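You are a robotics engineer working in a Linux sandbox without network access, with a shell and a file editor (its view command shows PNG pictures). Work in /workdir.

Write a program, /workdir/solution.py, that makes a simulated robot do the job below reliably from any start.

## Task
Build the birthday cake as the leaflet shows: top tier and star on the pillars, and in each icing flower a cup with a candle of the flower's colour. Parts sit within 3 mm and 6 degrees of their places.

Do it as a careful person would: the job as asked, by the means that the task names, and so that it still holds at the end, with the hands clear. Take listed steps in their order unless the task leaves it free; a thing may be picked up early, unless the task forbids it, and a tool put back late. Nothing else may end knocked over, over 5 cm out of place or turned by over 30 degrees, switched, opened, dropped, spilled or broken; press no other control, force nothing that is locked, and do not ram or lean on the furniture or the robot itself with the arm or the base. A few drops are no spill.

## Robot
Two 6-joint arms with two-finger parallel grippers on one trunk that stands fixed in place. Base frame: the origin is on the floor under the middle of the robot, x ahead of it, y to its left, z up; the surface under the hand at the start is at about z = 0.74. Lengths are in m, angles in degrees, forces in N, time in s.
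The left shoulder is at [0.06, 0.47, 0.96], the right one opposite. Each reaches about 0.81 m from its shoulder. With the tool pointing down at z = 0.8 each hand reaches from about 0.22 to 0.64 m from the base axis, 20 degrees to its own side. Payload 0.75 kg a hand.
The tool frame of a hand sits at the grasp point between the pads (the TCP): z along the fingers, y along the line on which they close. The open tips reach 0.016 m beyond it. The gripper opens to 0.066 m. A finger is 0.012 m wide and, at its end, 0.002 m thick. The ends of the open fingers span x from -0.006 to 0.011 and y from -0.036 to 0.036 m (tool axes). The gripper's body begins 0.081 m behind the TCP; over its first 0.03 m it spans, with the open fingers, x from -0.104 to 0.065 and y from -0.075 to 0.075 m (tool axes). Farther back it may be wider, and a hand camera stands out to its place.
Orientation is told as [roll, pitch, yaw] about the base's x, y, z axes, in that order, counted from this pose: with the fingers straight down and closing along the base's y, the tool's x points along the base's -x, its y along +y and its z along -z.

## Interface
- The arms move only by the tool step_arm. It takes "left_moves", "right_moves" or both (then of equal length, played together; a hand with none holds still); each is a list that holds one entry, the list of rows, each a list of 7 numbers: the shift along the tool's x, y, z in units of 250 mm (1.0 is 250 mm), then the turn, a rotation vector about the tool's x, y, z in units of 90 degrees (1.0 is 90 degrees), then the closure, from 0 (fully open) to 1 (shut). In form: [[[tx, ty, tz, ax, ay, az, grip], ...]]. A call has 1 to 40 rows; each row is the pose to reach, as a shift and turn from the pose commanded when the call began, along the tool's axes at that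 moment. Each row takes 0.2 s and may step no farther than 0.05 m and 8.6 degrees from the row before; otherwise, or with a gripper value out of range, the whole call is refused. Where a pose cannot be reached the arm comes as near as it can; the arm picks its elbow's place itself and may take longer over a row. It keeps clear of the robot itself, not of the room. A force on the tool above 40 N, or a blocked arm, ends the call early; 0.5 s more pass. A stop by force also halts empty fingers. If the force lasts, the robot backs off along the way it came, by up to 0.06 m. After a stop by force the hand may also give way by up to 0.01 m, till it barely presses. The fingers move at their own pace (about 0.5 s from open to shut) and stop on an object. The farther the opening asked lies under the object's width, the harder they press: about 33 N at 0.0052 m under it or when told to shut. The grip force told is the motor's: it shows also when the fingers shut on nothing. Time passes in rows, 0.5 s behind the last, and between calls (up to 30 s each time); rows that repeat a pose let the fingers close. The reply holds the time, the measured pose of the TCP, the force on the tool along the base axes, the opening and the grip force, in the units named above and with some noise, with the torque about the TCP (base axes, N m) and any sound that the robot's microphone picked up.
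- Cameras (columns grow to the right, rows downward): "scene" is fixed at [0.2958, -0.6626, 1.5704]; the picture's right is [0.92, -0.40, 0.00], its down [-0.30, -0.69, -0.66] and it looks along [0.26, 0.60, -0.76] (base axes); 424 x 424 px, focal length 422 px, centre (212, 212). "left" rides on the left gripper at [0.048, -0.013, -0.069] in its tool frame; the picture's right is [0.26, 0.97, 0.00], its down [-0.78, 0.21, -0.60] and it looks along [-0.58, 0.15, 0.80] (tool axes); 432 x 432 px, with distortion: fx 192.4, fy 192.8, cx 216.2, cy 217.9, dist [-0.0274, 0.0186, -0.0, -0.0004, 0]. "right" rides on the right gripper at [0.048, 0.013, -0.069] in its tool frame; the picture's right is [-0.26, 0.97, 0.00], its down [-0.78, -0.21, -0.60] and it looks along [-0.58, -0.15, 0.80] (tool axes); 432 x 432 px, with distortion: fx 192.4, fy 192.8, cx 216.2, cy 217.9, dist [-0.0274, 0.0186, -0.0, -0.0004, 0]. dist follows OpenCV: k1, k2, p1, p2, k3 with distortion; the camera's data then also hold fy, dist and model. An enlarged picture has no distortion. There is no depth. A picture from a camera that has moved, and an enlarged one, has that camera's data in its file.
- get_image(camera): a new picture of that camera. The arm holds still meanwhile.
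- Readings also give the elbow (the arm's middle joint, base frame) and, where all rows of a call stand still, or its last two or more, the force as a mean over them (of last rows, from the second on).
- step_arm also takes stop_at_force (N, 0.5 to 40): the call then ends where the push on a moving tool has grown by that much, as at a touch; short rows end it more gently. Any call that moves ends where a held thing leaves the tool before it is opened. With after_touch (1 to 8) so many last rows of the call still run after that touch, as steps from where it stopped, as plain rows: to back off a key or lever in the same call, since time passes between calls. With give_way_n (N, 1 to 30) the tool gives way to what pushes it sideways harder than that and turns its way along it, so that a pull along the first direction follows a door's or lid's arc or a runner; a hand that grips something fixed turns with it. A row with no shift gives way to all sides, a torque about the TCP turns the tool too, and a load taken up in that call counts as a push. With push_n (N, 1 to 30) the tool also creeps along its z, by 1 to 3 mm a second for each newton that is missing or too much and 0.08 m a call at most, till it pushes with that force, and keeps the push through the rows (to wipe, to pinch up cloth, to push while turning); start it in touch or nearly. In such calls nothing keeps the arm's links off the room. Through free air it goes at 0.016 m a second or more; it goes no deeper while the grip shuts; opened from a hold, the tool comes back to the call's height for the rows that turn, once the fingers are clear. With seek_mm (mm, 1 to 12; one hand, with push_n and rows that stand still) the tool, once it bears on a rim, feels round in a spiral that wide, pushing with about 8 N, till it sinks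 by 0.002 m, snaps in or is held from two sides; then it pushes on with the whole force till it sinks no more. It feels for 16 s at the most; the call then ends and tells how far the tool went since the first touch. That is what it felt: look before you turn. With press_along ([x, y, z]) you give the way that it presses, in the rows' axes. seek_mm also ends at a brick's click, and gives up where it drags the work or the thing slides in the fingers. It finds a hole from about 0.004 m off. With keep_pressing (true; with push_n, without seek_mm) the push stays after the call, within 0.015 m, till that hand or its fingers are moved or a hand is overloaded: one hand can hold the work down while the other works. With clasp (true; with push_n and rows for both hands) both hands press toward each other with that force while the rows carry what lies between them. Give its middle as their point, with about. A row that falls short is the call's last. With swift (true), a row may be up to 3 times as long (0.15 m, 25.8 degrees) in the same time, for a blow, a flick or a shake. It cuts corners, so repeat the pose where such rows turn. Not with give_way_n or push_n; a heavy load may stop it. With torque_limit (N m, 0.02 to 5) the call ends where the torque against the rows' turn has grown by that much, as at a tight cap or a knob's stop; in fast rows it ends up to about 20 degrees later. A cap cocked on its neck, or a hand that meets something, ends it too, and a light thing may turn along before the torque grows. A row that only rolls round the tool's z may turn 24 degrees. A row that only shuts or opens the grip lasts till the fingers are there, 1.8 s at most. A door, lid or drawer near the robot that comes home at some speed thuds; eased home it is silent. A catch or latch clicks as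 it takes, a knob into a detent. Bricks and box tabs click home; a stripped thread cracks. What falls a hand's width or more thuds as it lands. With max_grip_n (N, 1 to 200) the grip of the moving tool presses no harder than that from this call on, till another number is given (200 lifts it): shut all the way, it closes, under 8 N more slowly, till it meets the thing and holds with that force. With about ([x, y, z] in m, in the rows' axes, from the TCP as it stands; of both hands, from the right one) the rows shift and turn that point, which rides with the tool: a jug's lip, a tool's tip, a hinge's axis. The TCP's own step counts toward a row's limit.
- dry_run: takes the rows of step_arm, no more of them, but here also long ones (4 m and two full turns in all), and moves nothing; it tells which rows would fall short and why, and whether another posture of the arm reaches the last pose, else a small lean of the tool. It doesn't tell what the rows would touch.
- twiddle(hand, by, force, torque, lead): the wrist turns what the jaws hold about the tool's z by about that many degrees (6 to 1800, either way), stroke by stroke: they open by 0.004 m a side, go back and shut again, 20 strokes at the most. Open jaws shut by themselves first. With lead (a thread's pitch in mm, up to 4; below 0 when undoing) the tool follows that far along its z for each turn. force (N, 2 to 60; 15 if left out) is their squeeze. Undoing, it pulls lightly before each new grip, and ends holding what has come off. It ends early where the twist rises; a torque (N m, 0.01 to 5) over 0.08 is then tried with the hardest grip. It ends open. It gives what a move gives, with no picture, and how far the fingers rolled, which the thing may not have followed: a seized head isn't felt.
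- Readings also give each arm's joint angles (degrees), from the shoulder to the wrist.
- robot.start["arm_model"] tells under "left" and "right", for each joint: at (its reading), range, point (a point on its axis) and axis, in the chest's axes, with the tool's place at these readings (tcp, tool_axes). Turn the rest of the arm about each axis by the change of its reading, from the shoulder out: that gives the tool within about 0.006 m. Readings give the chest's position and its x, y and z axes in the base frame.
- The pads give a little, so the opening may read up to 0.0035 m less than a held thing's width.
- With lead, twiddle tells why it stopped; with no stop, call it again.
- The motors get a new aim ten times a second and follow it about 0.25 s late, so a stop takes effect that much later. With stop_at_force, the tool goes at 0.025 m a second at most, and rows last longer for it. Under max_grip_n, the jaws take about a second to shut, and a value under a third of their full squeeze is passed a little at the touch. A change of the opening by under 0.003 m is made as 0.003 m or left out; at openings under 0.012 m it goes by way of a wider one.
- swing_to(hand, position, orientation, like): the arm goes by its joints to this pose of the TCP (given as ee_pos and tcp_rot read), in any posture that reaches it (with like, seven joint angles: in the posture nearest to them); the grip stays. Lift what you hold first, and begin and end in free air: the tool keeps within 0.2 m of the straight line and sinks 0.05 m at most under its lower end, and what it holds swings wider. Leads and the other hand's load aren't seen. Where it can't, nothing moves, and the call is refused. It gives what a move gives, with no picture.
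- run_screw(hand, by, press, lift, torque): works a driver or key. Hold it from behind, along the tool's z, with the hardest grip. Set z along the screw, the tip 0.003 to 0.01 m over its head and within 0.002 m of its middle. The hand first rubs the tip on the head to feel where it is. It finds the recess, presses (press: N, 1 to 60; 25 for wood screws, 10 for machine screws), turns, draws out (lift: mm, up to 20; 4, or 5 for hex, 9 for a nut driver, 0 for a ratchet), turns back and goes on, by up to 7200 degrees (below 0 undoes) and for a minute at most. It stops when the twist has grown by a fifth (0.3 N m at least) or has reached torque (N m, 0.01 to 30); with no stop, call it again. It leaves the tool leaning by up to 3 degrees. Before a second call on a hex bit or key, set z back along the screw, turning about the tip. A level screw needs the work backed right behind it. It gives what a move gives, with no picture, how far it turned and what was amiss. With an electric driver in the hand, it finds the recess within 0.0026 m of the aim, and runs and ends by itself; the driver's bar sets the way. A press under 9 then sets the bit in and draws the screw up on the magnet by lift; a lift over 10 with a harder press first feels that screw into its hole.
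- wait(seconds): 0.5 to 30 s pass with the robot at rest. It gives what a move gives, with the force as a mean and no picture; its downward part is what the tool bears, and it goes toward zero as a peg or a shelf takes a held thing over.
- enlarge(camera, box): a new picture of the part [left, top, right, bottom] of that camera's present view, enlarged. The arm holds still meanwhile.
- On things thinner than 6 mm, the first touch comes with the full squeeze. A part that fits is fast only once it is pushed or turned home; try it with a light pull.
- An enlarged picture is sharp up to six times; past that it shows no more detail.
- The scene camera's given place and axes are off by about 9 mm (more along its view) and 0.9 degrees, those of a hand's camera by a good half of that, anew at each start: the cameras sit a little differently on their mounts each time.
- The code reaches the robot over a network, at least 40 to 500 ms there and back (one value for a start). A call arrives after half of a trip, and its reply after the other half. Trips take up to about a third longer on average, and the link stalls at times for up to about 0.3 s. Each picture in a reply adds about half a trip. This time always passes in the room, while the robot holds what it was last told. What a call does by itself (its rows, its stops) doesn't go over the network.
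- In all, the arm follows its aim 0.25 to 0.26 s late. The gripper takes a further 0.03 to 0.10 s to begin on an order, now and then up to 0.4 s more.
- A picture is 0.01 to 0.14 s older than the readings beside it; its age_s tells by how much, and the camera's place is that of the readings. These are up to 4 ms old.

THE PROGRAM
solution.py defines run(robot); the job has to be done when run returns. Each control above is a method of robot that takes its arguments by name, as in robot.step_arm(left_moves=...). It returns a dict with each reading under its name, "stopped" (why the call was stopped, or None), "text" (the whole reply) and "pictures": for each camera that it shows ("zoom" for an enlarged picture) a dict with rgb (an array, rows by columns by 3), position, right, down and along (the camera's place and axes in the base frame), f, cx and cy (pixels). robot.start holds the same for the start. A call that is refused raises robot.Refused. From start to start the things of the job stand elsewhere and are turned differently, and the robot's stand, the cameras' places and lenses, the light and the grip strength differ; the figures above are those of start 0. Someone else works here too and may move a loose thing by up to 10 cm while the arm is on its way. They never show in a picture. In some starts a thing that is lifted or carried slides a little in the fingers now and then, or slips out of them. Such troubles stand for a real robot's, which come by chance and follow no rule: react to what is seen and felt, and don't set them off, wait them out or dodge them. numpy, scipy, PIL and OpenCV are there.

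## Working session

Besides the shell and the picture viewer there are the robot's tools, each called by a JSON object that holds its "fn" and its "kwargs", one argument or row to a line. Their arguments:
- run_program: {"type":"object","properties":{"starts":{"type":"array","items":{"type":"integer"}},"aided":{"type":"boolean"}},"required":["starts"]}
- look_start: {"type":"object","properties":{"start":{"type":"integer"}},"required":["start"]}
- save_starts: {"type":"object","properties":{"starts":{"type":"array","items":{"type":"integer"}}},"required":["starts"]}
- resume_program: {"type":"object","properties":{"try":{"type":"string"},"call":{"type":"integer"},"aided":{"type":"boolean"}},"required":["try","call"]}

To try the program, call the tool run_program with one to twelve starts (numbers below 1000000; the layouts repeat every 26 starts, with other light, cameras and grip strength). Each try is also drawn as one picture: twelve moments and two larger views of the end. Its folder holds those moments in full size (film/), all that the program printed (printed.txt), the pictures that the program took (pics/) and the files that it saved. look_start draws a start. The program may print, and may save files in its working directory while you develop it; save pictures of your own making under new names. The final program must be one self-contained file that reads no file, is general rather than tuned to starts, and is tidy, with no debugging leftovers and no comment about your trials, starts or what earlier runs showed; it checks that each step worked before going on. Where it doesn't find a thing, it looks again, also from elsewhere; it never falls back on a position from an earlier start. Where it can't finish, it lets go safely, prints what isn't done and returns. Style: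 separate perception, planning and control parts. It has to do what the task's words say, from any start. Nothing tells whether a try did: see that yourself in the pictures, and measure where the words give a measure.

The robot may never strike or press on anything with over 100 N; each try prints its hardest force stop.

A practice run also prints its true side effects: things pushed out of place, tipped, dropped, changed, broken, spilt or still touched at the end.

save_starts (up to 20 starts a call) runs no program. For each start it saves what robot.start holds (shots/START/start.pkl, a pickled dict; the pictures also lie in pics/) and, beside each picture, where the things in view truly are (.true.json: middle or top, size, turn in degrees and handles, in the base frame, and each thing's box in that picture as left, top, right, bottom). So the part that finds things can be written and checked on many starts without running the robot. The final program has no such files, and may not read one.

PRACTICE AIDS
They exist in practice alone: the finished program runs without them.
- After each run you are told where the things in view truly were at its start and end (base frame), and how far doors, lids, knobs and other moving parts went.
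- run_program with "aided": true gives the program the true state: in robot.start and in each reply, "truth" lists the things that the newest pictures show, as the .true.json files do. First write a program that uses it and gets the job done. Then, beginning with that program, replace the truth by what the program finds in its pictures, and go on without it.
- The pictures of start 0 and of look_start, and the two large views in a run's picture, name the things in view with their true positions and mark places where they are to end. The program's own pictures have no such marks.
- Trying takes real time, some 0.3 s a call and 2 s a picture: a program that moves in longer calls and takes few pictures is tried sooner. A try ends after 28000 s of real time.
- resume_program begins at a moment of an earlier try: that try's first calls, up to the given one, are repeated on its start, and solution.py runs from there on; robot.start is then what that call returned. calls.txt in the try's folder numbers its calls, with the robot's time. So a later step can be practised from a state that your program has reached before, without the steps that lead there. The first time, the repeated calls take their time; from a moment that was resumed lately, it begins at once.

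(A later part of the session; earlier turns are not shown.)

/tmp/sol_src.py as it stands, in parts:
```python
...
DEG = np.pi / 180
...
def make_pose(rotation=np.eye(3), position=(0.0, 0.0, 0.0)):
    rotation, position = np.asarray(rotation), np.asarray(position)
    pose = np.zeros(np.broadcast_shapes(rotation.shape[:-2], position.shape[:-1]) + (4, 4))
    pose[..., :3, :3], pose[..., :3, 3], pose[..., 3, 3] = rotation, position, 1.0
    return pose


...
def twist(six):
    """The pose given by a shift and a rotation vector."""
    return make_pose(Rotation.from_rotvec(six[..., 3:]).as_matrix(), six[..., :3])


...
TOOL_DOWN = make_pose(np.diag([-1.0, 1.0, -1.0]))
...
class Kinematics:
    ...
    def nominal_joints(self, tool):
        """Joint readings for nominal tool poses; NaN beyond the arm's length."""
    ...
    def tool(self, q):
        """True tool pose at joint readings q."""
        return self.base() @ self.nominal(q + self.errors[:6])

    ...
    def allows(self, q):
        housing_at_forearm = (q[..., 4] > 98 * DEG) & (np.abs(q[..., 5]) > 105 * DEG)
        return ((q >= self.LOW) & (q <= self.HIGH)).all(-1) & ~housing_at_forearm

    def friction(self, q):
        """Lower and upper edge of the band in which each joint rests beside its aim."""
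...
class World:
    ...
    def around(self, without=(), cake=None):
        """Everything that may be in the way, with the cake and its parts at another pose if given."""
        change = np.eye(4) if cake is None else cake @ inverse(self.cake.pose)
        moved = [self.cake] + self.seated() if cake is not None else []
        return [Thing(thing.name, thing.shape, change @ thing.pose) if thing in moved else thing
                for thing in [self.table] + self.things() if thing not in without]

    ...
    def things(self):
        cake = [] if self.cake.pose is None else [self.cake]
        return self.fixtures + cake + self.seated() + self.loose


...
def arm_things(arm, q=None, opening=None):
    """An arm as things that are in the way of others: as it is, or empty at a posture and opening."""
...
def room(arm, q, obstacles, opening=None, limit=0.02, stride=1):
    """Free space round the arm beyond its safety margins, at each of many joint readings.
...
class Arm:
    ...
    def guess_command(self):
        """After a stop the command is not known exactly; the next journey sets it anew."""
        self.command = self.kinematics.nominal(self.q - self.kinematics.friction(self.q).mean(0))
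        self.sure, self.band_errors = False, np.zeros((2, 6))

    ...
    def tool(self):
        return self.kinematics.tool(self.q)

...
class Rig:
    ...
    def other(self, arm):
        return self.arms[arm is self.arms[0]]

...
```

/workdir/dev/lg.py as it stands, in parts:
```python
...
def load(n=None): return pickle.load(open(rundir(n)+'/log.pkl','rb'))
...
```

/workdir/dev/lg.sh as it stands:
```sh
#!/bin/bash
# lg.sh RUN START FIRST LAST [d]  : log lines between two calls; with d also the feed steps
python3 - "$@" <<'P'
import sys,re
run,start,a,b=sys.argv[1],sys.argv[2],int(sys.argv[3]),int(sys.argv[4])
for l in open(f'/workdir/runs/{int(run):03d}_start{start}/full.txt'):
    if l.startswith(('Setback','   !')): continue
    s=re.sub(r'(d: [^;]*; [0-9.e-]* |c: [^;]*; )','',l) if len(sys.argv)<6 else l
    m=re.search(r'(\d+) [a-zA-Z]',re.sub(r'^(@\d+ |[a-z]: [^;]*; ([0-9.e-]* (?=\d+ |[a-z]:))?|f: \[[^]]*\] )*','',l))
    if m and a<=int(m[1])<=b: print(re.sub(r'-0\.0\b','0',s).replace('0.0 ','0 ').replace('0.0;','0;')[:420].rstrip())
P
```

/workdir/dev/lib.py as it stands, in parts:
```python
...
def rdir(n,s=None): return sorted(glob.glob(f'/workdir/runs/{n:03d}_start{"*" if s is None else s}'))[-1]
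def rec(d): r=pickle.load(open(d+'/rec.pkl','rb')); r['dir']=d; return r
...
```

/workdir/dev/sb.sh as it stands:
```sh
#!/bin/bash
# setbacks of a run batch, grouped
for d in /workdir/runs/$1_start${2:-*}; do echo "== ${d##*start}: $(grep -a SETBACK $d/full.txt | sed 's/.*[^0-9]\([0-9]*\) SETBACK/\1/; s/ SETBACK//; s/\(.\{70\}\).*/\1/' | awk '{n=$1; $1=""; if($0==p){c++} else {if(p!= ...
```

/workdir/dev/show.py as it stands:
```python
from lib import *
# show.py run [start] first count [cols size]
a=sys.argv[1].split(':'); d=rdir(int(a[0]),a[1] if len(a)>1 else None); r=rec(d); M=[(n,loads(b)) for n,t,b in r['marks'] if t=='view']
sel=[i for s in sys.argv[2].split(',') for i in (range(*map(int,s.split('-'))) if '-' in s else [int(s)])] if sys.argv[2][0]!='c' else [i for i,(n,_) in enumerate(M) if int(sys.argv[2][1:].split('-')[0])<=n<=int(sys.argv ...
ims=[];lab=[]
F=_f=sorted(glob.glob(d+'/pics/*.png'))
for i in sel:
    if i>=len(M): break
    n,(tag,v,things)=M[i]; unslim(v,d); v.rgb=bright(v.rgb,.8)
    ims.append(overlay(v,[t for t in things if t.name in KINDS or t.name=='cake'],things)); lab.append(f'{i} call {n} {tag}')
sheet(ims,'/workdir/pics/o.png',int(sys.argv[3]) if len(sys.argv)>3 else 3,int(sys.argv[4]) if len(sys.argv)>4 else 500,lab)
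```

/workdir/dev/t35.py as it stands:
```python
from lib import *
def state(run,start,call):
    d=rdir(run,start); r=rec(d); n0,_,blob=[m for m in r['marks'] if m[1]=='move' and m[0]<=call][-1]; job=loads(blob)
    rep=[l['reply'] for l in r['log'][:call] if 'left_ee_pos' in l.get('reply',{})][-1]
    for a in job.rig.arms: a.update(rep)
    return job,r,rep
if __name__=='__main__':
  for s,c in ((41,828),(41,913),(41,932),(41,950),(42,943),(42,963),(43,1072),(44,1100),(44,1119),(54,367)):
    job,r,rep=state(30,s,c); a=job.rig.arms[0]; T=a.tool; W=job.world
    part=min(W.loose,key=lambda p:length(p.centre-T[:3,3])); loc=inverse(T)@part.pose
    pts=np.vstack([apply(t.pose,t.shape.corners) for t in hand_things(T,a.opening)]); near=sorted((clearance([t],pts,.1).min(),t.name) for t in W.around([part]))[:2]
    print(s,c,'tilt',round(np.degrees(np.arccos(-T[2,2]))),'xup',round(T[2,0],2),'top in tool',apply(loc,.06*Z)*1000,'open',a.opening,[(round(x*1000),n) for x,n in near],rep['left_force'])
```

```bash
cd /workdir/dev; ./sb.sh 030; ./lg.sh 030 44 860 1010 | cut -c1-260
```

```text
== 41: 197 the pillar did not go in x2;392 the cup did not go in x2;830 a candle could not be taken x4;1021 the blue candle did not go in
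== 42: 507 the cup does not show well in the fingers x2;945 a candle could not be taken x2
== 43: 454 the cup did not go in x4;854 the tier did not go in;941 the pink candle did not go in;1038 the blue candle did not go in;1074 a candle could not be taken;1093 no free way for the left arm x6
== 44: 459 the cup does not show well in the fingers x5;915 the star did not go in;998 the cake is no longer where it was;1002 no free way for the left arm x2;1015 a candle is no longer where it was;1035 no free way for the left arm x3;1102 a candle could not be taken x2;1312 no free way for the right arm x31
== 45: 417 the cup did not go in;605 the cup does not show well in the fingers;661 the cup could not be handed over;747 the arm was stopped: stopped in row 4 (left hand): the force on th;978 no free way for the left arm x3;991 a candle is no longer where it was;1011 no free way for the left arm;1119 no move was found that has room;1134 a candle is no longer where it was;1164 no move was found that has room;1256 a candle is not seen in its place
== 53: 240 the pillar did not go in x4;375 a pillar is no longer where it was
== 54: 289 the pillar did not go in;369 a cup could not be taken;431 the cup does not show well in the fingers;545 the arm was stopped: stopped in row 1 (left hand): the force on th;568 the cup does not show well in the fingers;745 the cake is no longer where it was x12;953 the arm was stopped: stopped in row 8 (left hand): the force on th;970 the cake is no longer where it was;975 the arm was stopped: stopped in row 3 (left hand): the force on th;1023 the tier does not show well in the fingers;1176 the pink candle did not go in
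== 57: 454 the cup does not show well in the fingers x11;634 no move was found that has room x35
860 measure [0.66/281] 0 0 0.3 / 0 -0.1 0.3; [0.61/96] -0.2 -0.4 0 / 0 0 0; [0.71/184] 0 -0.4 -0.6 / -0.5 0 0;
860 slid 0.1 -0.6 -1.5 / -0.3 -0.2 0.5;
864 measure [0.62/282] 0 0.1 0.3 / 0 -0.1 0.2; [0.61/95] -0.1 0.2 0 / 0 0 0; [0.73/187] -0.1 0.2 0 / -0.1 0 0;
864 slid 0 0.1 0.2 / 0.1 -0.1 0.3;
864 aligned 0 0.8 2.0 / 0.2 -0.2 0.4;
882 in 0.01869 0.2 1.2 0 / 2.2 -1.6 -0.5;
886 measure [0.79/323] -0.2 0.2 0.2 / 0.2 0 0.6; [0.58/152] 0.2 0.1 0.2 / 0 0 -0.1; [0.80/273] 0 0.2 0.5 / 0.5 0 -1.0;
886 sits -0.2 0.2 0; 0.16 0
@886 886 TRANSFER right star 498.4 -380.2 773.6; star 410.7 -20.6 921.5; 0.24 0
891 confirm [0.81/95] 0.4 0 0.5 / -0.3 -1.0 0.2;
899 gripped star 0.7 0.5 -0.5 / -0.4 0.5 0.1; 0.0044
906 measure [0.79/301] 0 0.1 0.1 / 0 0 0; [0.49/243] -0.1 0.2 -0.1 / 0 0 -0.2; [0.76/163] 0 0.1 -0.4 / -0.2 0 0;
906 slid 0.6 1.6 -3.3 / -1.3 0.2 0;
910 measure [0.79/300] 0 0 0.1 / 0 0 0; [0.41/229] 0.1 0 0 / 0 0 0.1; [0.79/178] 0 0 0.1 / 0.2 -0.1 0;
910 slid -0.1 -0.4 -0.2 / 0 0 -0.1;
910 aligned 0 -0.5 -0.8 / 0.2 -0.2 -0.2;
915 SETBACK the star did not go in
@915 915 TRANSFER right star 410.9 -21.4 971.9; star 410.5 -20 921.3; 0.14 0
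918 measure [0.82/303] 0 0.1 0.1 / 0.1 0 0; [0.42/241] 0 -0.2 0 / 0 0 0; [0.75/155] -0.5 -0.6 0 / -0.1 0 0;
918 slid 0.3 -0.2 0.2 / 0 0.1 -0.1;
922 measure [0.79/301] 0 0 0.1 / 0 0 0; [0.42/231] 0.1 0 0 / 0 0 0; [0.74/181] 0.1 -0.1 0.2 / 0.1 0 0;
922 slid -0.1 0.2 0.1 / -0.1 -0.1 0;
922 aligned -0.1 0.5 -0.4 / 0 0 -0.1;
933 in -0.46 0.4 0.4 -0.5 / 0.1 -0.4 0;
937 measure [0.73/286] 0 -0.9 -0.1 / 2.8 -1.1 0; [0.47/245] 0 0.1 0 / 0 0 0; [0.83/237] 0.1 0.7 -0.1 / 0 0 0;
937 sits 0.2 -0.8 -0.1; 3.00 -0.007548
@937 937 TRANSFER left candle 546.5 234.8 775.1; pink candle 429.9 42.7 824.8; 0.17 0
942 confirm [0.93/123] 0.1 -0.1 -1.1 / 0 -0.1 0;
949 gripped candle -0.7 0.6 -1.0 / 0.4 -0.1 0.3; 0.0044
959 measure [0.92/248] 0 0 0 / 0 0 0; [0.91/184] 0.5 -0.1 -0.2 / 0 0 0.1; [0.89/297] 0.7 -0.4 -0.2 / -0.1 0 0;
959 slid 0.4 1.0 1.5 / 0.3 0.1 0;
963 measure [0.93/249] 0 0 0 / 0 0 0; [0.91/178] 0.2 -0.1 -0.1 / 0 0 0; [0.92/287] 0.1 -0.1 -0.1 / 0 0 0;
963 slid 0.4 0.1 0.1 / 0 -0.2 0;
963 aligned -0.4 -0.5 -1.3 / -0.2 0 -0.1;
975 in 0.35 0.1 -0.3 0.4 / -0.5 0.4 -0.1;
979 measure [0.93/297] -0.2 -0.1 0 / 0.2 -0.1 0; [0.90/187] -0.1 0.1 0 / 0 0 0; [0.90/260] -0.2 0 0 / 0 0 0;
979 sits 0.1 0 0.1; 0.12 0
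@979 979 TRANSFER left candle 482.3 364.8 774.9; pink candle 392.2 -83.8 824.6; 0.21 0
984 confirm [0.86/41] 0.1 -0.2 0 / 0.2 -0.2 0;
991 gripped candle 0.5 -0.4 -0.4 / 0.2 -0.5 -0.2; 0.0048
998 measure [0.00/0] 0 0 0 / 0 0 0; [0.24/38] 0.1 0.4 0 / 0 0 0.1; [0.11/7] 0.6 0.2 -0.1 / 0 0 0;
998 SETBACK the cake is no longer where it was
1001 cake 0.38 [0.83/136] -4.2 -8.1 0.5 / 0.1 0 0.9;
@1001 1001 TRANSFER left candle 126.6 441.8 935.0; pink candle 389.4 -92.0 825.0; 0.20 0
1002 SETBACK no free way for the left arm
@1002 1002 TRANSFER left candle 126.4 441.9 935.2; pink candle 389.4 -92.0 825.0; 0.20 0
1003 SETBACK no free way for the left arm
@1003 1003 TRANSFER left candle 126.4 441.9 935.3; LAY 542.0 281.8 771.5; 0.15 0
```

```bash
cd /workdir/dev; ls ../runs/030_start44 ../runs/030_start44/film; grep -a '   !' ../runs/030_start44/full.txt | cut -c1-300; sed -n 988,1004p ../runs/030_start44/calls.txt | cut -c1-200; python3 - <<'P'
from lib import *
r=rec(rdir(30,44))
for n in range(985,1004):
    l=r['log'][n]; rep=l.get('reply',{})
    print(n+1,l['name'],{k:(len(v[0]) if 'moves' in k else v) for k,v in l['args'].items()},rep.get('t'),rep.get('left_ee_pos'),rep.get('left_tcp_rot'),rep.get('left_joint angles'),rep.get('right_ee_pos'),rep.get('left_force'),rep.get('right_force'))
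P
python3 show.py 30:44 c991-1001 3 500
```

```text
../runs/030_start44:
calls.txt
film
film.png
full.txt
pics
printed.txt
rec.pkl
solution.py

../runs/030_start44/film:
00_0s.png
01_58s.png
02_115s.png
03_185s.png
04_291s.png
05_448s.png
06_682s.png
07_846s.png
08_1047s.png
09_1292s.png
10_1592s.png
11_1900s.png
988 1319.9 s step_arm
989 1320.7 s step_arm
990 1321.5 s step_arm
991 1322.8 s step_arm
992 1324.8 s step_arm
993 1326.7 s swing_to
994 1328.1 s step_arm
995 1333.3 s step_arm
996 1335.0 s step_arm
997 1335.2 s enlarge
998 1335.3 s enlarge
999 1340.3 s step_arm
1000 1343.2 s step_arm
1001 1343.4 s enlarge
1002 1348.3 s step_arm
1003 1351.6 s step_arm
1004 1354.5 s swing_to
986 step_arm {'left_moves': 1} 1317.9 [0.4938, 0.3742, 0.8176] [-4.0, 56.8, 48.6] [-4.1, 54.8, 0.0, 66.7, 40.2, 100.4, 38.3] [0.3607, 0.0238, 0.9173] [-19.0, -2.0, 6.3] [0.5, 2.8, 1.4]
987 step_arm {'left_moves': 3} 1319.1 [0.4929, 0.3728, 0.8078] [-4.9, 56.3, 47.9] [-4.0, 55.5, 0.0, 67.4, 40.1, 98.8, 37.1] [0.3607, 0.0237, 0.9171] [6.1, 1.1, 4.7] [0.7, 3.3, 2.0]
988 step_arm {'left_moves': 1} 1319.9 [0.4927, 0.3731, 0.8034] [-4.4, 56.6, 48.3] [-4.0, 56.2, 0.0, 67.0, 40.1, 98.8, 37.1] [0.3607, 0.0237, 0.9171] [-21.2, -3.9, 5.9] [0.0, 2.9, 1.3]
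989 step_arm {'left_moves': 1} 1320.7 [0.4933, 0.3733, 0.801] [-4.3, 56.7, 48.3] [-4.0, 56.7, 0.0, 66.6, 40.1, 98.9, 37.1] [0.3607, 0.0236, 0.917] [-19.9, -1.2, 5.1] [-0.3, 1.4, 0.9]
990 step_arm {'left_moves': 1} 1321.5 [0.4929, 0.3729, 0.7992] [-4.1, 56.8, 48.5] [-4.0, 56.9, 0.0, 66.6, 40.1, 98.9, 37.1] [0.3607, 0.0236, 0.9169] [-19.0, -0.1, 6.0] [0.2, 2.3, 1.1]
991 step_arm {'left_moves': 2} 1322.8 [0.4934, 0.3726, 0.7987] [-4.1, 56.7, 48.4] [-4.0, 57.1, 0.0, 66.4, 40.0, 98.9, 37.1] [0.3608, 0.0236, 0.9165] [-17.5, -0.7, 5.7] [-0.2, 2.3, 0.8]
992 step_arm {'left_moves': 7} 1324.8 [0.4938, 0.3729, 0.8314] [-4.5, 56.4, 48.1] [-3.9, 53.0, 0.0, 67.4, 40.3, 100.9, 38.9] [0.3609, 0.0235, 0.9163] [21.2, 1.2, -8.8] [0.4, 1.7, 0.7]
993 swing_to {'hand': 'left', 'position': [0.49888175529390394, 0.37264352962908553, 0.8447213532197402], 'orientation': [-7.143413972257817, 55.13871896566006, 46.015702890350425], 'like': [-3.9578887531091, 51.338639006001216, 0.0, 67.10240086562918, 40.49071771484322, 100.84658474841113, 38.93585474626302]} 1326.7 [0.4939, 0.3727, 0.8318] [-4.8, 56.4, 47.8] [-3.9, 52.9, 0.0, 67.4, 40.4, 100.9, 38.8] [0.3609, 0.0235, 0.9162] [10.8, 1.7, -2.8] [0.0, 1.2, 0.9]
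994 step_arm {'left_moves': 4} 1328.1 [0.3569, 0.3611, 0.9302] [-4.6, 56.2, 48.2] [-3.7, 19.7, 0.0, 107.5, 39.9, 95.2, 34.7] [0.3609, 0.0235, 0.9162] [13.9, 1.1, -3.2] [0.2, 1.8, 2.3]
995 step_arm {'left_moves': 31} 1333.3 [0.4716, 0.1312, 0.861] [13.3, 25.2, -112.6] [49.7, 41.2, 0.0, 70.3, -30.3, 70.3, -55.0] [0.3534, 0.0268, 0.9147] [-3.1, 19.8, 5.3] [-4.9, 4.4, 0.8]
996 step_arm {'right_moves': 5} 1335.0 [0.4574, 0.109, 0.8588] [12.4, 25.0, -117.4] [52.2, 41.8, 0.0, 69.3, -29.6, 70.1, -57.3] [0.3328, -0.0643, 0.9342] [0.3, -0.4, 2.5] [4.9, 16.0, -4.5]
997 enlarge {'camera': 'left', 'box': [129, 265, 283, 418]} None None None None None None None
998 enlarge {'camera': 'right', 'box': [264, 0, 415, 150]} None None None None None None None
999 step_arm {'left_moves': 23} 1340.3 [0.1245, 0.4341, 0.9538] [-13.1, 7.2, 25.4] [-12.8, -60.2, 0.0, 152.8, 14.4, 91.5, 13.2] [0.3327, -0.0664, 0.9346] [14.8, -6.7, -4.1] [2.7, 12.1, -4.6]
1000 step_arm {'right_moves': 11} 1343.2 [0.122, 0.4336, 0.9546] [-13.0, 7.8, 25.5] [-13.3, -60.4, 0.0, 152.8, 14.4, 92.4, 13.0] [0.3891, -0.0775, 0.9303] [10.0, -5.7, -2.0] [12.4, 14.4, -0.2]
1001 enlarge {'camera': 'right', 'box': [84, 0, 350, 266]} None None None None None None None
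1002 step_arm {'right_moves': 12} 1348.3 [0.1219, 0.4337, 0.9548] [-13.0, 7.8, 25.5] [-13.3, -60.4, 0.0, 152.8, 14.4, 92.5, 13.0] [0.3786, -0.4136, 1.1376] [9.4, -4.4, -1.4] [12.1, 2.4, 7.1]
1003 step_arm {'right_moves': 1} 1351.6 [0.1218, 0.4337, 0.9549] [-13.0, 7.8, 25.5] [-13.4, -60.4, 0.0, 152.7, 14.4, 92.5, 13.0] [0.3774, -0.4151, 1.1384] [9.1, -3.8, -0.7] [0.0, -0.8, -8.2]
1004 swing_to {'hand': 'left', 'position': [0.12298706785685196, 0.43367677929491905, 0.9564169250907093], 'orientation': [-13.194501058889024, 7.529038818311622, 25.474401300841993], 'like': [-13.397583263338934, -60.44063581887895, 0.0, 152.4524195358563, 14.48509251587985, 92.46783152019881, 13.006830246866683]} 1354.5 [0.122, 0.4333, 0.9551] [-13.2, 7.8, 25.5] [-13.6, -60.5, 0.0, 152.7, 14.5, 92.6, 12.8] [0.3774, -0.4151, 1.1398] [4.5, -1.1, 3.4] [1.0, -0.1, -5.9]
```

View /workdir/pics/o.png

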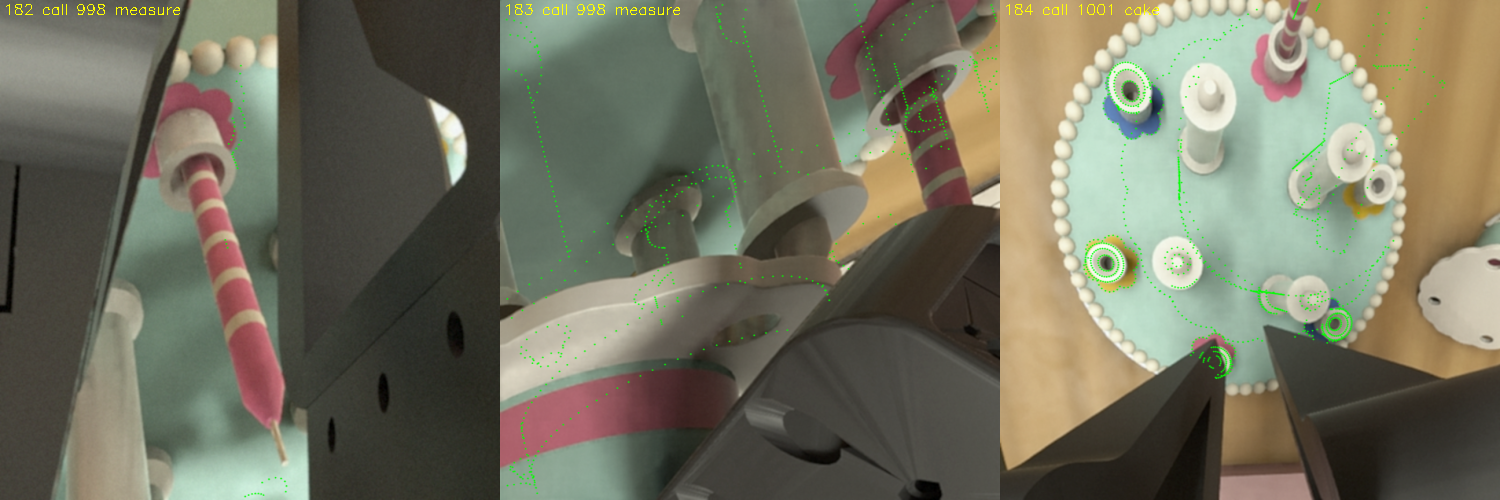

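```bash
cd /workdir/dev; python3 - <<'P'
from t35 import *
r=rec(rdir(30,44))
for n in (994,995,996):
    print(r['log'][n-1]['reply']['text'][:300]); print(r['log'][n-1]['reply']['stopped'])
job,r,rep=state(30,44,994); a,b=job.rig.arms; W=job.world
sw=r['log'][992]['args']; a.command=make_pose(Rotation.from_euler('xyz',sw['orientation'],degrees=True).as_matrix(),sw['position'])@TOOL_DOWN
for n in (994,995):
    rows=np.array(r['log'][n-1]['args']['left_moves'][0])[:,:6]*np.repeat([.25,np.pi/2],3)
    P=a.command@twist(rows); a.command=P[-1]
    for p in P:
        q=a.kinematics.nominal_joints(p)
        print(n,p[:3,3],np.round(q/DEG),[ (t.name,round(1000*room(a,q,[t],.014,.1)[0])) for t in W.things()+arm_things(b) if room(a,q,[t],.014,.1)[0]<.02])
P
```

```text
t: 1328.1
left_ee_pos: [0.3569, 0.3611, 0.9302]
left_tcp_rot: [-4.6, 56.2, 48.2]
left_force: [13.9, 1.1, -3.2]
left_moment: [-0.27, 0.28, -0.1]
left_opening: 0.0048
left_gripper_force: 26.4
left_joint angles: [-3.7, 19.7, 0.0, 107.5, 39.9, 95.2, 34.7]
left_elbow: [0.2171, 0.4802, 1.2219]
right_ee_po
None
t: 1333.3
left_ee_pos: [0.4716, 0.1312, 0.861]
left_tcp_rot: [13.3, 25.2, -112.6]
left_force: [-3.1, 19.8, 5.3]
left_moment: [-0.59, 0.92, 0.68]
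left_opening: 0.0048
left_gripper_force: 26.0
left_joint angles: [49.7, 41.2, 0.0, 70.3, -30.3, 70.3, -55.0]
left_elbow: [0.2172, 0.285, 1.1471]
left hand 
None
t: 1335.0
left_ee_pos: [0.4574, 0.109, 0.8588]
left_tcp_rot: [12.4, 25.0, -117.4]
left_force: [0.3, -0.4, 2.5]
left_moment: [-0.38, -0.09, -0.18]
left_opening: 0.0048
left_gripper_force: 25.8
left_joint angles: [52.2, 41.8, 0.0, 69.3, -29.6, 70.1, -57.3]
left_elbow: [0.2101, 0.2768, 1.144]
right_ee_
None
994 [0.473 0.369 0.88 ] [  4.  42.  77. -40.  99. -38.] []
994 [0.437 0.366 0.906] [  4.  33.  88. -40.  98. -37.] []
994 [0.397 0.363 0.926] [  4.  25.  98. -40.  96. -36.] []
994 [0.355 0.36  0.941] [  3.  17. 108. -40.  95. -35.] []
995 [0.36  0.355 0.928] [  1.  19. 106. -37.  94. -30.] []
995 [0.365 0.351 0.916] [ -2.  21. 104. -33.  92. -26.] []
995 [0.369 0.346 0.905] [ -4.  23. 101. -30.  91. -22.] []
995 [0.373 0.341 0.898] [ -7.  24. 100. -27.  90. -17.] []
995 [0.378 0.336 0.89 ] [ -9.  25.  98. -24.  89. -13.] []
995 [0.383 0.33  0.884] [-12.  26.  96. -20.  88.  -9.] []
995 [0.388 0.324 0.878] [-14.  27.  95. -17.  87.  -5.] []
995 [0.394 0.317 0.872] [-17.  28.  93. -14.  86.  -1.] []
995 [0.4   0.31  0.867] [-19.  29.  91. -11.  85.   3.] []
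995 [0.406 0.302 0.863] [-22.  29.  90.  -8.  84.   7.] []
995 [0.413 0.292 0.859] [-24.  30.  88.  -5.  83.  11.] []
995 [0.42  0.282 0.856] [-27.  31.  87.  -2.  82.  15.] []
995 [0.426 0.271 0.854] [-29.  32.  85.   1.  80.  19.] []
995 [0.432 0.259 0.852] [-31.  33.  83.   4.  79.  23.] []
995 [0.438 0.246 0.851] [-34.  34.  82.   7.  78.  27.] []
995 [0.444 0.232 0.851] [-36.  35.  80.  10.  77.  31.] []
995 [0.449 0.216 0.851] [-39.  36.  79.  13.  76.  35.] []
995 [0.453 0.2   0.851] [-41.  37.  77.  16.  75.  39.] []
995 [0.456 0.183 0.853] [-43.  38.  75.  19.  74.  43.] [('candle', 10), ('finger', 19)]
995 [0.459 0.164 0.855] [-46.  39.  74.  22.  73.  47.] [('tier', 9), ('star', 17), ('candle', 13), ('palm', 9), ('finger', 0), ('finger', 16)]
995 [0.46  0.145 0.857] [-48.  40.  72.  25.  72.  50.] [('pillar', 16), ('plate', 16), ('tier', -9), ('star', -1), ('palm', -7), ('finger', -10), ('finger', 2)]
995 [0.46  0.125 0.86 ] [-50.  41.  71.  28.  71.  54.] [('pillar', 16), ('plate', 1), ('tier', -20), ('star', -4), ('palm', -17), ('finger', -16), ('finger', -13)]
995 [0.459 0.104 0.864] [-53.  42.  69.  31.  70.  58.] [('plate', 6), ('tier', -18), ('star', 2), ('candle', 15), ('palm', -25), ('finger', -15), ('finger', -14)]
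995 [0.456 0.083 0.868] [-55.  43.  67.  34.  69.  62.] [('pillar', 16), ('plate', 14), ('tier', -13), ('star', -7), ('candle', 0), ('palm', -36), ('finger', -23), ('finger', -15), ('link', 13)]
995 [0.452 0.061 0.872] [-58.  44.  66.  37.  68.  66.] [('pillar', 18), ('plate', 11), ('tier', -8), ('star', -7), ('candle', -1), ('palm', -43), ('finger', -21), ('finger', -16), ('link', -5)]
995 [0.446 0.038 0.877] [-60.  45.  64.  40.  67.  70.] [('pillar', 15), ('pillar', 9), ('plate', 3), ('tier', -15), ('star', -6), ('candle', -2), ('palm', -59), ('finger', -21), ('finger', -18), ('link', -22)]
995 [0.438 0.015 0.883] [-62.  46.  63.  43.  66.  74.] [('pillar', 10), ('pillar', 0), ('plate', -2), ('tier', -17), ('star', -7), ('candle', 16), ('palm', -65), ('finger', -17), ('finger', -17), ('link', -36)]
995 [ 0.429 -0.008  0.889] [-65.  46.  61.  46.  65.  78.] [('pillar', 15), ('pillar', 20), ('pillar', 6), ('plate', -1), ('tier', -17), ('star', -5), ('palm', -64), ('finger', -20), ('finger', -20), ('link', -49)]
995 [ 0.417 -0.031  0.895] [-67.  47.  59.  49.  64.  82.] [('pillar', 11), ('plate', 0), ('tier', -17), ('star', -2), ('palm', -66), ('finger', -21), ('finger', -21), ('link', -63)]
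995 [ 0.404 -0.054  0.902] [-70.  48.  58.  52.  62.  86.] [('plate', 20), ('tier', -3), ('star', 10), ('palm', -73), ('finger', -10), ('finger', -19), ('link', -77)]
995 [ 0.388 -0.077  0.909] [-72.  49.  56.  55.  61.  90.] [('palm', -64), ('finger', 5), ('finger', -18), ('link', -83)]
```

```bash
cd /workdir/dev; cat > t36.py <<'P'
# audit: room along the rows of given calls
from t35 import *
def audit(run,start,calls,lim=.004):
    r=rec(rdir(run,start))
    for n in calls:
        job,_,_=state(run,start,n-1); W=job.world; l=r['log'][n-1]; rep=l.get('reply',{})
        if l['name']!='step_arm': print(n,l['name']); continue
        for a in job.rig.arms:
            mv=l['args'].get(a.hand+'_moves')
            if not mv: continue
            b=job.rig.other(a); a.guess_command(); P=a.command@twist(np.array(mv[0])[:,:6]*np.repeat([.25,np.pi/2],3))
            q=a.kinematics.nominal_joints(P); q=q+a.kinematics.friction(q).mean(0)
            near=[(t.name,int(1000*s.min()),int(s.argmin())) for t in W.around()+arm_things(b,b.q,b.opening) if (s:=room(a,q,[t],max(a.opening,.001),.1)).min()<lim]
            print(n,a.hand,len(P),'from',a.tool[:3,3],'to',a.kinematics.tool(q[-1])[:3,3],'got',rep.get(a.hand+'_ee_pos'),'F',rep.get(a.hand+'_force'),'other',b.tool[:3,3],near,(rep.get('stopped') or '')[:120])
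if __name__=='__main__':
    audit(int(sys.argv[1]),sys.argv[2],range(int(sys.argv[3]),int(sys.argv[4])+1))
P
python3 t36.py 30 45 744 747; ./lg.sh 030 45 720 760 | cut -c1-200;  python3 t36.py 30 54 541 545; ./lg.sh 030 54 520 548 | cut -c1-200;  python3 t36.py 30 54 950 953;  python3 t36.py 30 54 972 975; ./lg.sh 030 54 730 790 | cut -c1-200;
```

```text
744 right 6 from [ 0.462 -0.386  0.806] to [ 0.398 -0.281  1.005] got [0.3928, -0.2913, 0.9949] F [12.9, 12.2, -1.3] other [ 0.362 -0.039  0.888] [] 
745 right 4 from [ 0.401 -0.28   0.998] to [ 0.356 -0.116  0.985] got [0.35, -0.136, 0.99] F [-9.3, -19.7, -3.1] other [ 0.362 -0.039  0.888] [] 
746 right 2 from [ 0.352 -0.121  0.995] to [ 0.361 -0.101  0.913] got [0.3616, -0.1163, 0.9274] F [-9.1, -21.4, 11.8] other [ 0.362 -0.039  0.887] [('palm', -16, 1), ('finger', -16, 1)] 
747 left 14 from [ 0.368 -0.033  0.876] to [0.431 0.248 1.359] got [0.4026, -0.0137, 0.8848] F [0.2, -0.1, 0.0] other [ 0.364 -0.1    0.932] [('palm', 2, 1)] stopped in row 4 (left hand): the force on the tool passed its limit at 40 N (the readings are from after the stop); the
726 in -0.93 0.2 -0.1 -0.9 / 0.2 0.1 0.3;
730 measure [0.87/244] -0.3 -0.5 -0.7 / -0.2 0 1.4; [0.85/106] -0.3 -0.2 -0.1 / 0 0 0;
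730 sits 0.1 -0.3 -0.6; 0.17 0
@730 730 TRANSFER right plate 456.7 -396.8 774.6; plate 367.8 -109.8 871.9; 0.15 0
735 confirm [0.90/128] -0.4 0.1 -0.6 / 0.1 -0.2 22.5;
741 gripped plate 1.4 1.2 -0.5 / -0.2 0.2 0.3; 0.0104
747 SETBACK the arm was stopped: stopped in row 4 (left hand): the force on the tool passed its limit at 40 N (the readings are from after the stop); the commanded pose is now the measured one
@747 747 TRANSFER right plate 368.7 -107.3 914.9; plate 367.8 -109.8 871.9; 0.078 0
754 measure [0.88/317] 0 0 -0.1 / 0 0 0; [0.47/111] -0.1 0.6 0.1 / 0 0 0;
754 slid -0.9 0.8 -0.4 / -0.4 -0.1 3.6;
758 measure [0.87/288] 0 0 0 / 0 0 0; [0.45/116] 0 0.1 0.1 / 0 0 0;
758 slid 0.3 -0.1 -0.5 / -0.1 -0.1 0.1;
758 aligned 0.3 0.6 -1.0 / 0.1 -0.2 0;
541 left 3 from [0.531 0.128 0.792] to [0.529 0.133 0.781] got [0.5315, 0.1232, 0.779] F [5.8, -4.9, 3.5] other [ 0.379 -0.409  1.144] [('board', 3, 2)] 
542 left 2 from [0.528 0.13  0.778] to [0.531 0.128 0.771] got [0.5343, 0.1223, 0.7719] F [-20.1, 15.2, 3.7] other [ 0.379 -0.409  1.145] [('board', 3, 0), ('cup', 0, 1)] 
543 left 1 from [0.531 0.129 0.771] to [0.529 0.127 0.767] got [0.5336, 0.1212, 0.7682] F [-12.3, 10.6, 4.4] other [ 0.379 -0.409  1.145] [('board', 3, 0), ('cup', 0, 0)] 
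544 left 1 from [0.53  0.128 0.768] to [0.53  0.133 0.765] got [0.5328, 0.1222, 0.7631] F [7.0, -5.3, 2.7] other [ 0.379 -0.409  1.145] [('board', -1, 0), ('cup', -2, 0)] 
545 left 2 from [0.529 0.129 0.763] to [0.529 0.129 0.763] got [0.5327, 0.1225, 0.7649] F [-4.1, 3.1, 0.7] other [ 0.379 -0.409  1.145] [('board', 0, 0), ('cup', -2, 0)] stopped in row 1 (left hand): the force on the tool passed its limit at 40 N (the readings are from after the stop); the
520 measure [0.87/231] 0 0 0 / 0 0 0.2; [0.87/135] 0 0 -0.1 / 0 0 0;
520 slid 0 -0.3 -0.3 / -0.3 0.3 0.4;
520 aligned -0.6 -0.1 -0.7 / -0.2 0.3 0.4;
528 in -0.45 0.2 0.1 -0.5 / -0.5 1.0 0.7;
532 measure [0.91/246] 0.5 0.2 -0.7 / -0.2 -0.6 1.2; [0.90/121] 0 0 -0.1 / 0 0 0;
532 sits 0.4 0.2 -0.6; 0.62 0
@532 532 TRANSFER left cup 522.3 136.0 748.5; HAND 423.6 -70.4 1012.8; 1.35 2
538 confirm [0.83/103] 1.2 0.5 -3.0 / -0.3 -2.7 -1.8;
   ! 545 step_arm stopped in row 1 (left hand): the force on the tool passed its limit at 40 N (the readings are from after the stop); the commanded pose is now the measured one ["left joints allow a 
545 SETBACK the arm was stopped: stopped in row 1 (left hand): the force on the tool passed its limit at 40 N (the readings are from after the stop); the commanded pose is now the measured one
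@545 545 TRANSFER left cup 523.5 136.5 745.5; HAND 423.6 -70.4 1012.8; 1.40 2
950 right 6 from [ 0.438 -0.21   1.004] to [ 0.448 -0.179  0.914] got [0.449, -0.2071, 0.9584] F [-11.2, -14.1, -1.1] other [ 0.363 -0.04   0.936] [('palm', -48, 5), ('finger', -27, 5), ('finger', -9, 5), ('link', -2, 5)] 
951 left 5 from [ 0.361 -0.043  0.936] to [0.306 0.053 1.088] got [0.3621, -0.0513, 0.9382] F [-5.1, 7.8, -1.3] other [ 0.445 -0.209  0.954] [('palm', -19, 0), ('link', -20, 0)] 
952 left 10 from [ 0.361 -0.044  0.936] to [nan nan nan] got [0.3621, -0.0515, 0.9383] F [-6.1, 8.6, -1.3] other [ 0.445 -0.208  0.954] [('palm', -41, 0), ('link', -49, 0)] 
953 left 14 from [ 0.361 -0.044  0.936] to [ 0.508 -0.001  0.827] got [0.4583, 0.0514, 0.7649] F [-2.4, 3.1, -4.6] other [ 0.445 -0.208  0.954] [('table', -35, 7), ('cake', -10, 4), ('palm', -17, 0), ('link', -18, 0)] stopped in row 8 (left hand): the force on the tool passed its limit at 40 N (the readings are from after the stop); the
972 left 40 from [0.654 0.077 0.802] to [nan nan nan] got [0.6515, 0.0742, 0.7904] F [4.5, -6.4, -1.2] other [ 0.379 -0.409  1.138] [('table', -85, 6), ('board', -15, 6), ('candle', -7, 3)] 
973 left 6 from [0.653 0.082 0.792] to [0.417 0.065 0.763] got [0.4258, 0.0624, 0.7589] F [10.9, -11.3, -4.5] other [ 0.378 -0.409  1.137] [('table', 1, 0), ('board', -8, 0), ('cake', -7, 4)] 
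974 enlarge
975 left 8 from [0.426 0.071 0.76 ] to [0.565 0.196 0.767] got [0.4467, 0.0715, 0.7592] F [5.5, -4.3, -1.4] other [ 0.378 -0.409  1.137] [('table', -68, 5), ('board', -16, 4), ('candle', -7, 5), ('candle', -4, 4), ('candle', -9, 7)] stopped in row 3 (left hand): the force on the tool passed its limit at 40 N (the readings are from after the stop); the
732 confirm [0.90/139] -0.3 0 -0.1 / 0.1 0 0.1;
738 gripped plate 0.3 -0.9 0.6 / -0.2 -0.4 0.1; 0.0105
745 measure [0.89/408] 0 0 0 / 0 0 0; [0.26/150] -0.1 0.2 0.1 / 0 0 0;
745 SETBACK the cake is no longer where it was
748 cake 0.39 [0.33/205] 6.5 3.2 -0.5 / 0 0 6.3;
750 cake 0.45 [0.89/225] 0.3 -0.5 -0.1 / 0 0 -0.1;
@750 750 TRANSFER right plate 377.6 -409.3 1127.0; plate 388.9 -97.6 872.2; 0.08057 0
755 measure [0.92/420] 0 0 0 / 0 0 0; [0.15/133] -0.5 0.2 0 / 0 0 0.2;
755 SETBACK the cake is no longer where it was
758 cake 0.39 [0.34/204] 5.9 2.7 0 / 0 0 5.2;
760 cake 0.45 [0.90/225] 0.3 -0.3 0 / 0 0 -0.2;
@760 760 TRANSFER right plate 378.8 -409.5 1125.0; plate 388.7 -97.7 872.1; 0.08054 0
765 measure [0.91/428] 0 0 0 / 0 0 0; [0.10/112] -0.1 0.1 0 / 0 0 0;
765 SETBACK the cake is no longer where it was
768 cake 0.39 [0.36/207] 5.5 2.9 -0.2 / 0 0 5.4;
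770 cake 0.45 [0.90/223] 0.1 -0.1 0.1 / 0 0 0;
@770 770 TRANSFER right plate 379.0 -409.4 1126.9; LAY 522.5 -324.6 760.1; 0.0682 0
777 laid 1.4 0.9 0.4 / 0 -0.4 0.3;
780 confirm [0.88/145] 0.2 1.0 0.4 / 0.1 0.5 -2.8;
@780 780 TRANSFER right plate 524.4 -322.8 774.7; plate 388.8 -97.7 872.2; 0.15 0
784 confirm [0.86/152] -0.1 -0.3 -0.1 / -0.1 0 -0.1;
789 gripped plate -1.4 0.1 -0.9 / -0.5 0.2 -0.4; 0.0105
```

```bash
cd /workdir/dev; python3 show.py 30:54 c745-755 3 520
```

```text
(no output)
```

View /workdir/pics/o.png

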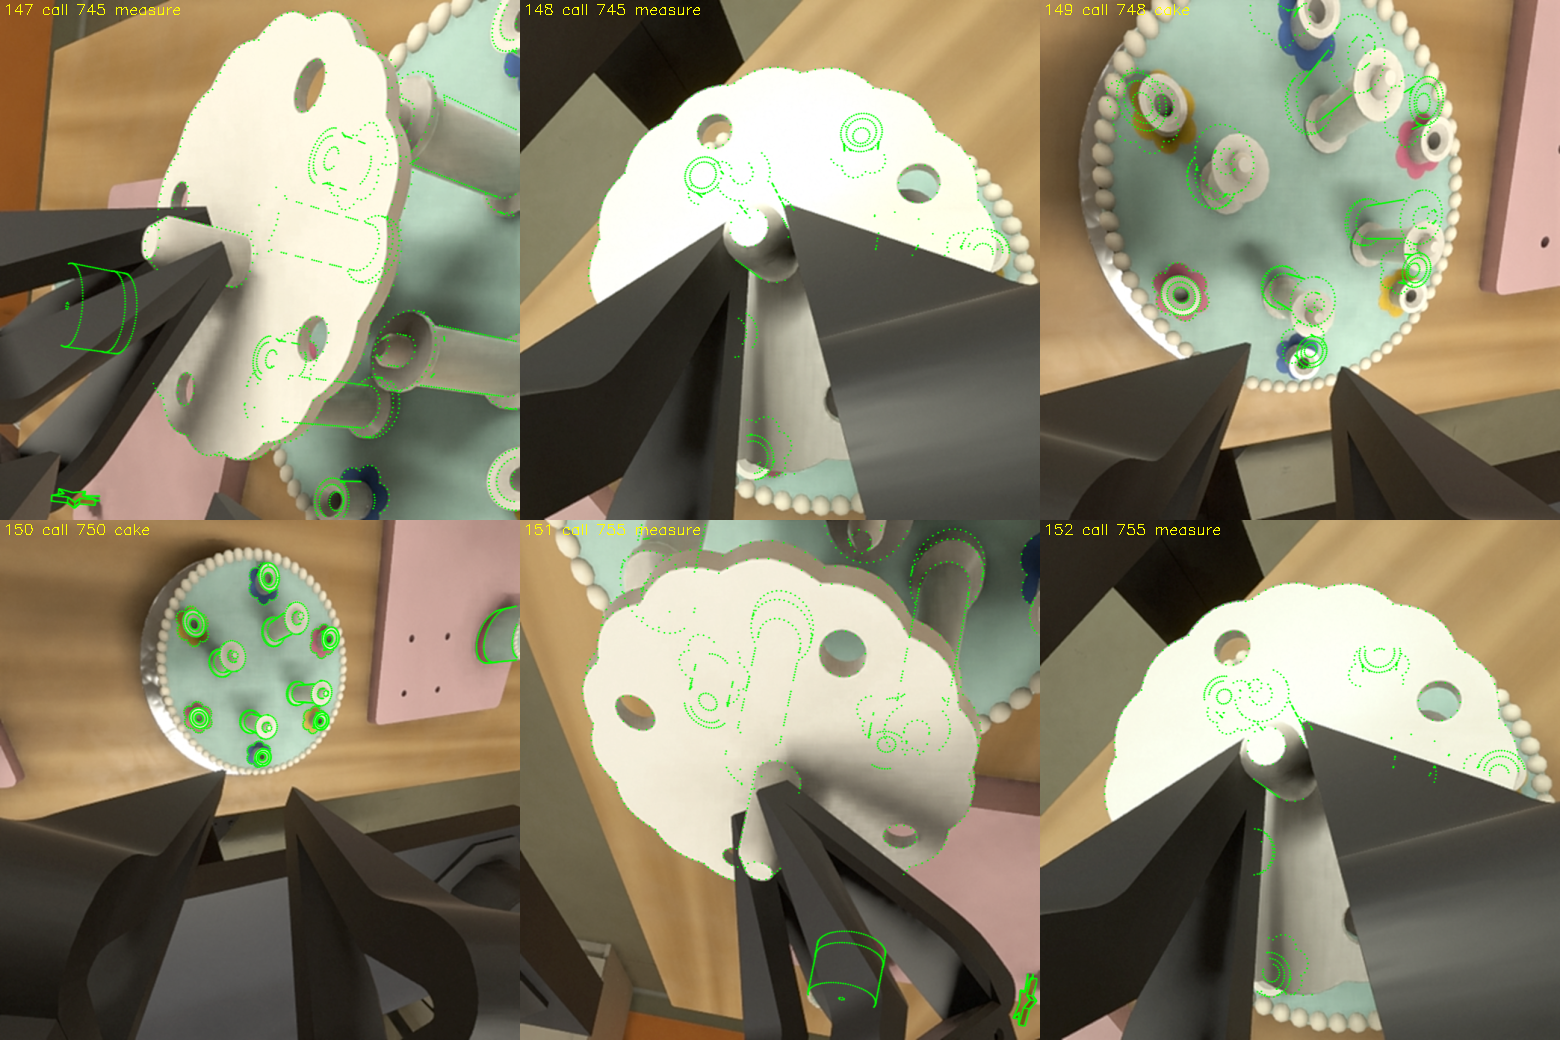

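```bash
cd /workdir/dev; cat > t37.py <<'P'
from t35 import *
for s,c in ((43,1093),(44,1002),(44,1035),(44,1312),(45,978),(45,1011)):
    job,r,rep=state(30,s,c); W=job.world
    print('==',s,c)
    for a in job.rig.arms:
        b=job.rig.other(a)
        print(a.hand,a.tool[:3,3],np.round(a.q/DEG),a.load and a.load.name,a.opening,a.kinematics.allows(a.q),[(t.name,int(1000*x[0])) for t in W.around()+arm_things(b) if (x:=room(a,a.q,[t],None,.1))[0]<.015])
P
python3 t37.py; ./lg.sh 030 43 1060 1115 | cut -c1-180; ./lg.sh 030 45 965 1015 | cut -c1-180;  ./lg.sh 030 44 1290 1320 | cut -c1-180 | head -12
```

```text
== 43 1093
left [0.642 0.15  0.827] [-18.  57.  59. -62.  46.  92.] candle 0.0046 True [('board', 11)]
right [ 0.375 -0.417  1.137] [ 10. -15.  92.  -0.  88.   0.] None 0.0145 True []
== 44 1002
left [0.121 0.442 0.952] [ 13. -60. 153. -14.  92. -13.] candle 0.0044 True [('table', -31), ('stand', -33), ('board', -31), ('board', -31), ('leaflet', -31), ('cake', -31), ('pillar', -31), ('pillar', -31), ('pillar', -31), ('pillar', -31), ('cup', -31), ('cup', -31), ('cup', -31), ('cup', -31), ('cup', -31), ('cup', -31), ('plate', -31), ('tier', -31), ('star', -31), ('candle', -31), ('candle', -31), ('candle', -31), ('candle', -31), ('candle', -31), ('palm', -31), ('finger', -31), ('finger', -31), ('link', -31), ('link', -31)]
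right [ 0.376 -0.412  1.138] [ 10. -15.  92.   0.  88.   0.] None 0.0133 True []
== 44 1035
left [0.534 0.229 0.809] [-27.  47.  66.   0.  70.  69.] candle 0.0044 True [('candle', 12)]
right [ 0.376 -0.413  1.14 ] [ 10. -15.  92.  -0.  88.  -0.] None 0.0133 True []
== 44 1312
left [0.382 0.417 1.138] [-10. -15.  92.   0.  88.  -0.] None 0.0137 True []
right [ 0.485 -0.108  0.87 ] [22. 44. 84. 75. 65. 60.] None 0.0 True []
== 45 978
left [0.435 0.208 0.824] [-21.  56.  58. -36. 103. -37.] candle 0.0047 True [('board', 14)]
right [ 0.389 -0.412  1.14 ] [ 10. -15.  92.   0.  88.   0.] None 0.0139 True []
== 45 1011
left [0.472 0.134 0.81 ] [-40.  45.  68.  -0.  66.  79.] candle 0.0047 True []
right [ 0.387 -0.412  1.141] [ 10. -15.  92.  -0.  88.  -0.] None 0.0139 True []
1061 measure [0.84/198] 0.6 -0.6 -0.6 / 0.2 -0.1 0; [0.80/82] 0 0.2 0 / 0 0 -0.1; [0.88/174] 0.2 -0.2 0.3 / 0.2 0.2 0;
1061 sits 0.4 -0.2 -0.6; 0.24 0
@1061 1061 TRANSFER left candle 644.9 144.3 775.8; blue candle 448.9 -131.1 825.2; 0.25 0
1067 confirm [0.82/33] -0.3 -0.1 0 / 0.1 0.1 0;
1072 blocked candle 0.9 -1.2 6.3 / -0.8 -1.7 -0.2;
1074 SETBACK a candle could not be taken
f: [0.85/221] @1080 1080 TRANSFER left candle 644.5 144.8 775.8; blue candle 448.9 -131.1 825.2; 0.28 0
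1085 confirm [0.90/128] 0.7 -0.8 0 / 0.1 0.1 0;
1091 gripped candle -0.2 -0.1 0 / 0 -0.2 -0.2; 0.0043
1093 SETBACK no free way for the left arm
@1093 1093 TRANSFER left candle 643.4 145.0 805.4; blue candle 449.0 -130.8 825.2; 0.30 0
1094 SETBACK no free way for the left arm
@1094 1094 TRANSFER left candle 643.4 145.4 806.1; blue candle 449.0 -130.8 825.2; 0.30 0
1095 SETBACK no free way for the left arm
@1095 1095 TRANSFER left candle 643.3 145.6 806.4; LAY 425.0 185.3 771.5; 0.13 0
1104 laid -0.5 0.3 -1.3 / 0.1 0.4 0.1;
1107 confirm [0.91/175] 0.1 -0.3 -9.5 / 0.4 -1.1 -0.5;
@1107 1107 TRANSFER left candle 455.3 196.1 762.4; blue candle 448.9 -131.1 825.2; 1.24 1
1111 confirm [0.93/173] -0.2 0.1 -0.5 / 0 0.1 0;
969 confirm [0.70/37] -1.7 0.5 -0.5 / 0.1 -0.3 0;
976 gripped candle -1.0 0.1 -1.3 / -0.6 -0.8 0.1; 0.0047
978 SETBACK no free way for the left arm
@978 978 TRANSFER left candle 427.4 205.0 808.7; blue candle 321.2 -156.4 825.6; 0.12 0
979 SETBACK no free way for the left arm
@979 979 TRANSFER left candle 427.1 205.1 809.6; blue candle 321.2 -156.4 825.6; 0.12 0
980 SETBACK no free way for the left arm
@980 980 TRANSFER left candle 427.4 204.8 810.2; LAY 501.2 183.8 771.9; 0.25 0
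988 laid -0.4 0.4 0.6 / 0.7 0.3 -0.1;
991 confirm [0.29/125] 1.7 2.3 -3.8 / 0.1 -0.1 -0.1;
991 SETBACK a candle is no longer where it was
f: [0.84/328] @997 997 TRANSFER left candle 483.4 155.2 762.1; blue candle 321.1 -156.1 825.6; 1.40 1
1002 confirm [0.91/172] 0 0.1 -0.9 / -1.0 0.6 0;
1009 gripped candle 0.9 -1.5 0.3 / 0.1 -0.2 0.4; 0.0047
1011 SETBACK no free way for the left arm
@1011 1011 TRANSFER left candle 483.8 153.9 795.5; blue candle 321.2 -156.4 825.6; 0.26 1
1291 measure [0.83/215] 0 0.3 0 / -0.3 0 0; [0.92/117] -0.1 0.7 -0.1 / 0 0 0; [0.94/282] -0.2 0.7 -0.1 / 0.1 0.1 0;
1291 slid 0.5 2.5 1.1 / 0.4 0 0;
1295 measure [0.91/233] 0 0.2 -0.1 / -0.1 0 0; [0.88/114] 0 -0.1 0 / 0 0 0; [0.91/275] -0.1 -0.1 0 / 0 0.1 0;
1295 slid -0.2 -0.1 0.1 / -0.1 -0.1 0.1;
1295 aligned -0.4 -0.1 -0.9 / -0.1 0 0.1;
1305 in -0.41 0.2 -0.3 -0.4 / -0.8 0.1 -0.1;
1309 measure [0.90/300] 0.2 -0.3 -0.1 / -0.2 0.1 0; [0.86/116] 0 0 0.2 / 0 0 0; [0.91/248] 0.6 -0.1 0.1 / 0.1 0 0;
1309 sits -0.4 -0.3 -0.2; 0.18 0
@1309 1309 PUSH right 50 0 0;
1312 SETBACK no free way for the right arm
@1312 1312 PUSH right 50 0 0;
1314 SETBACK no free way for the right arm
```

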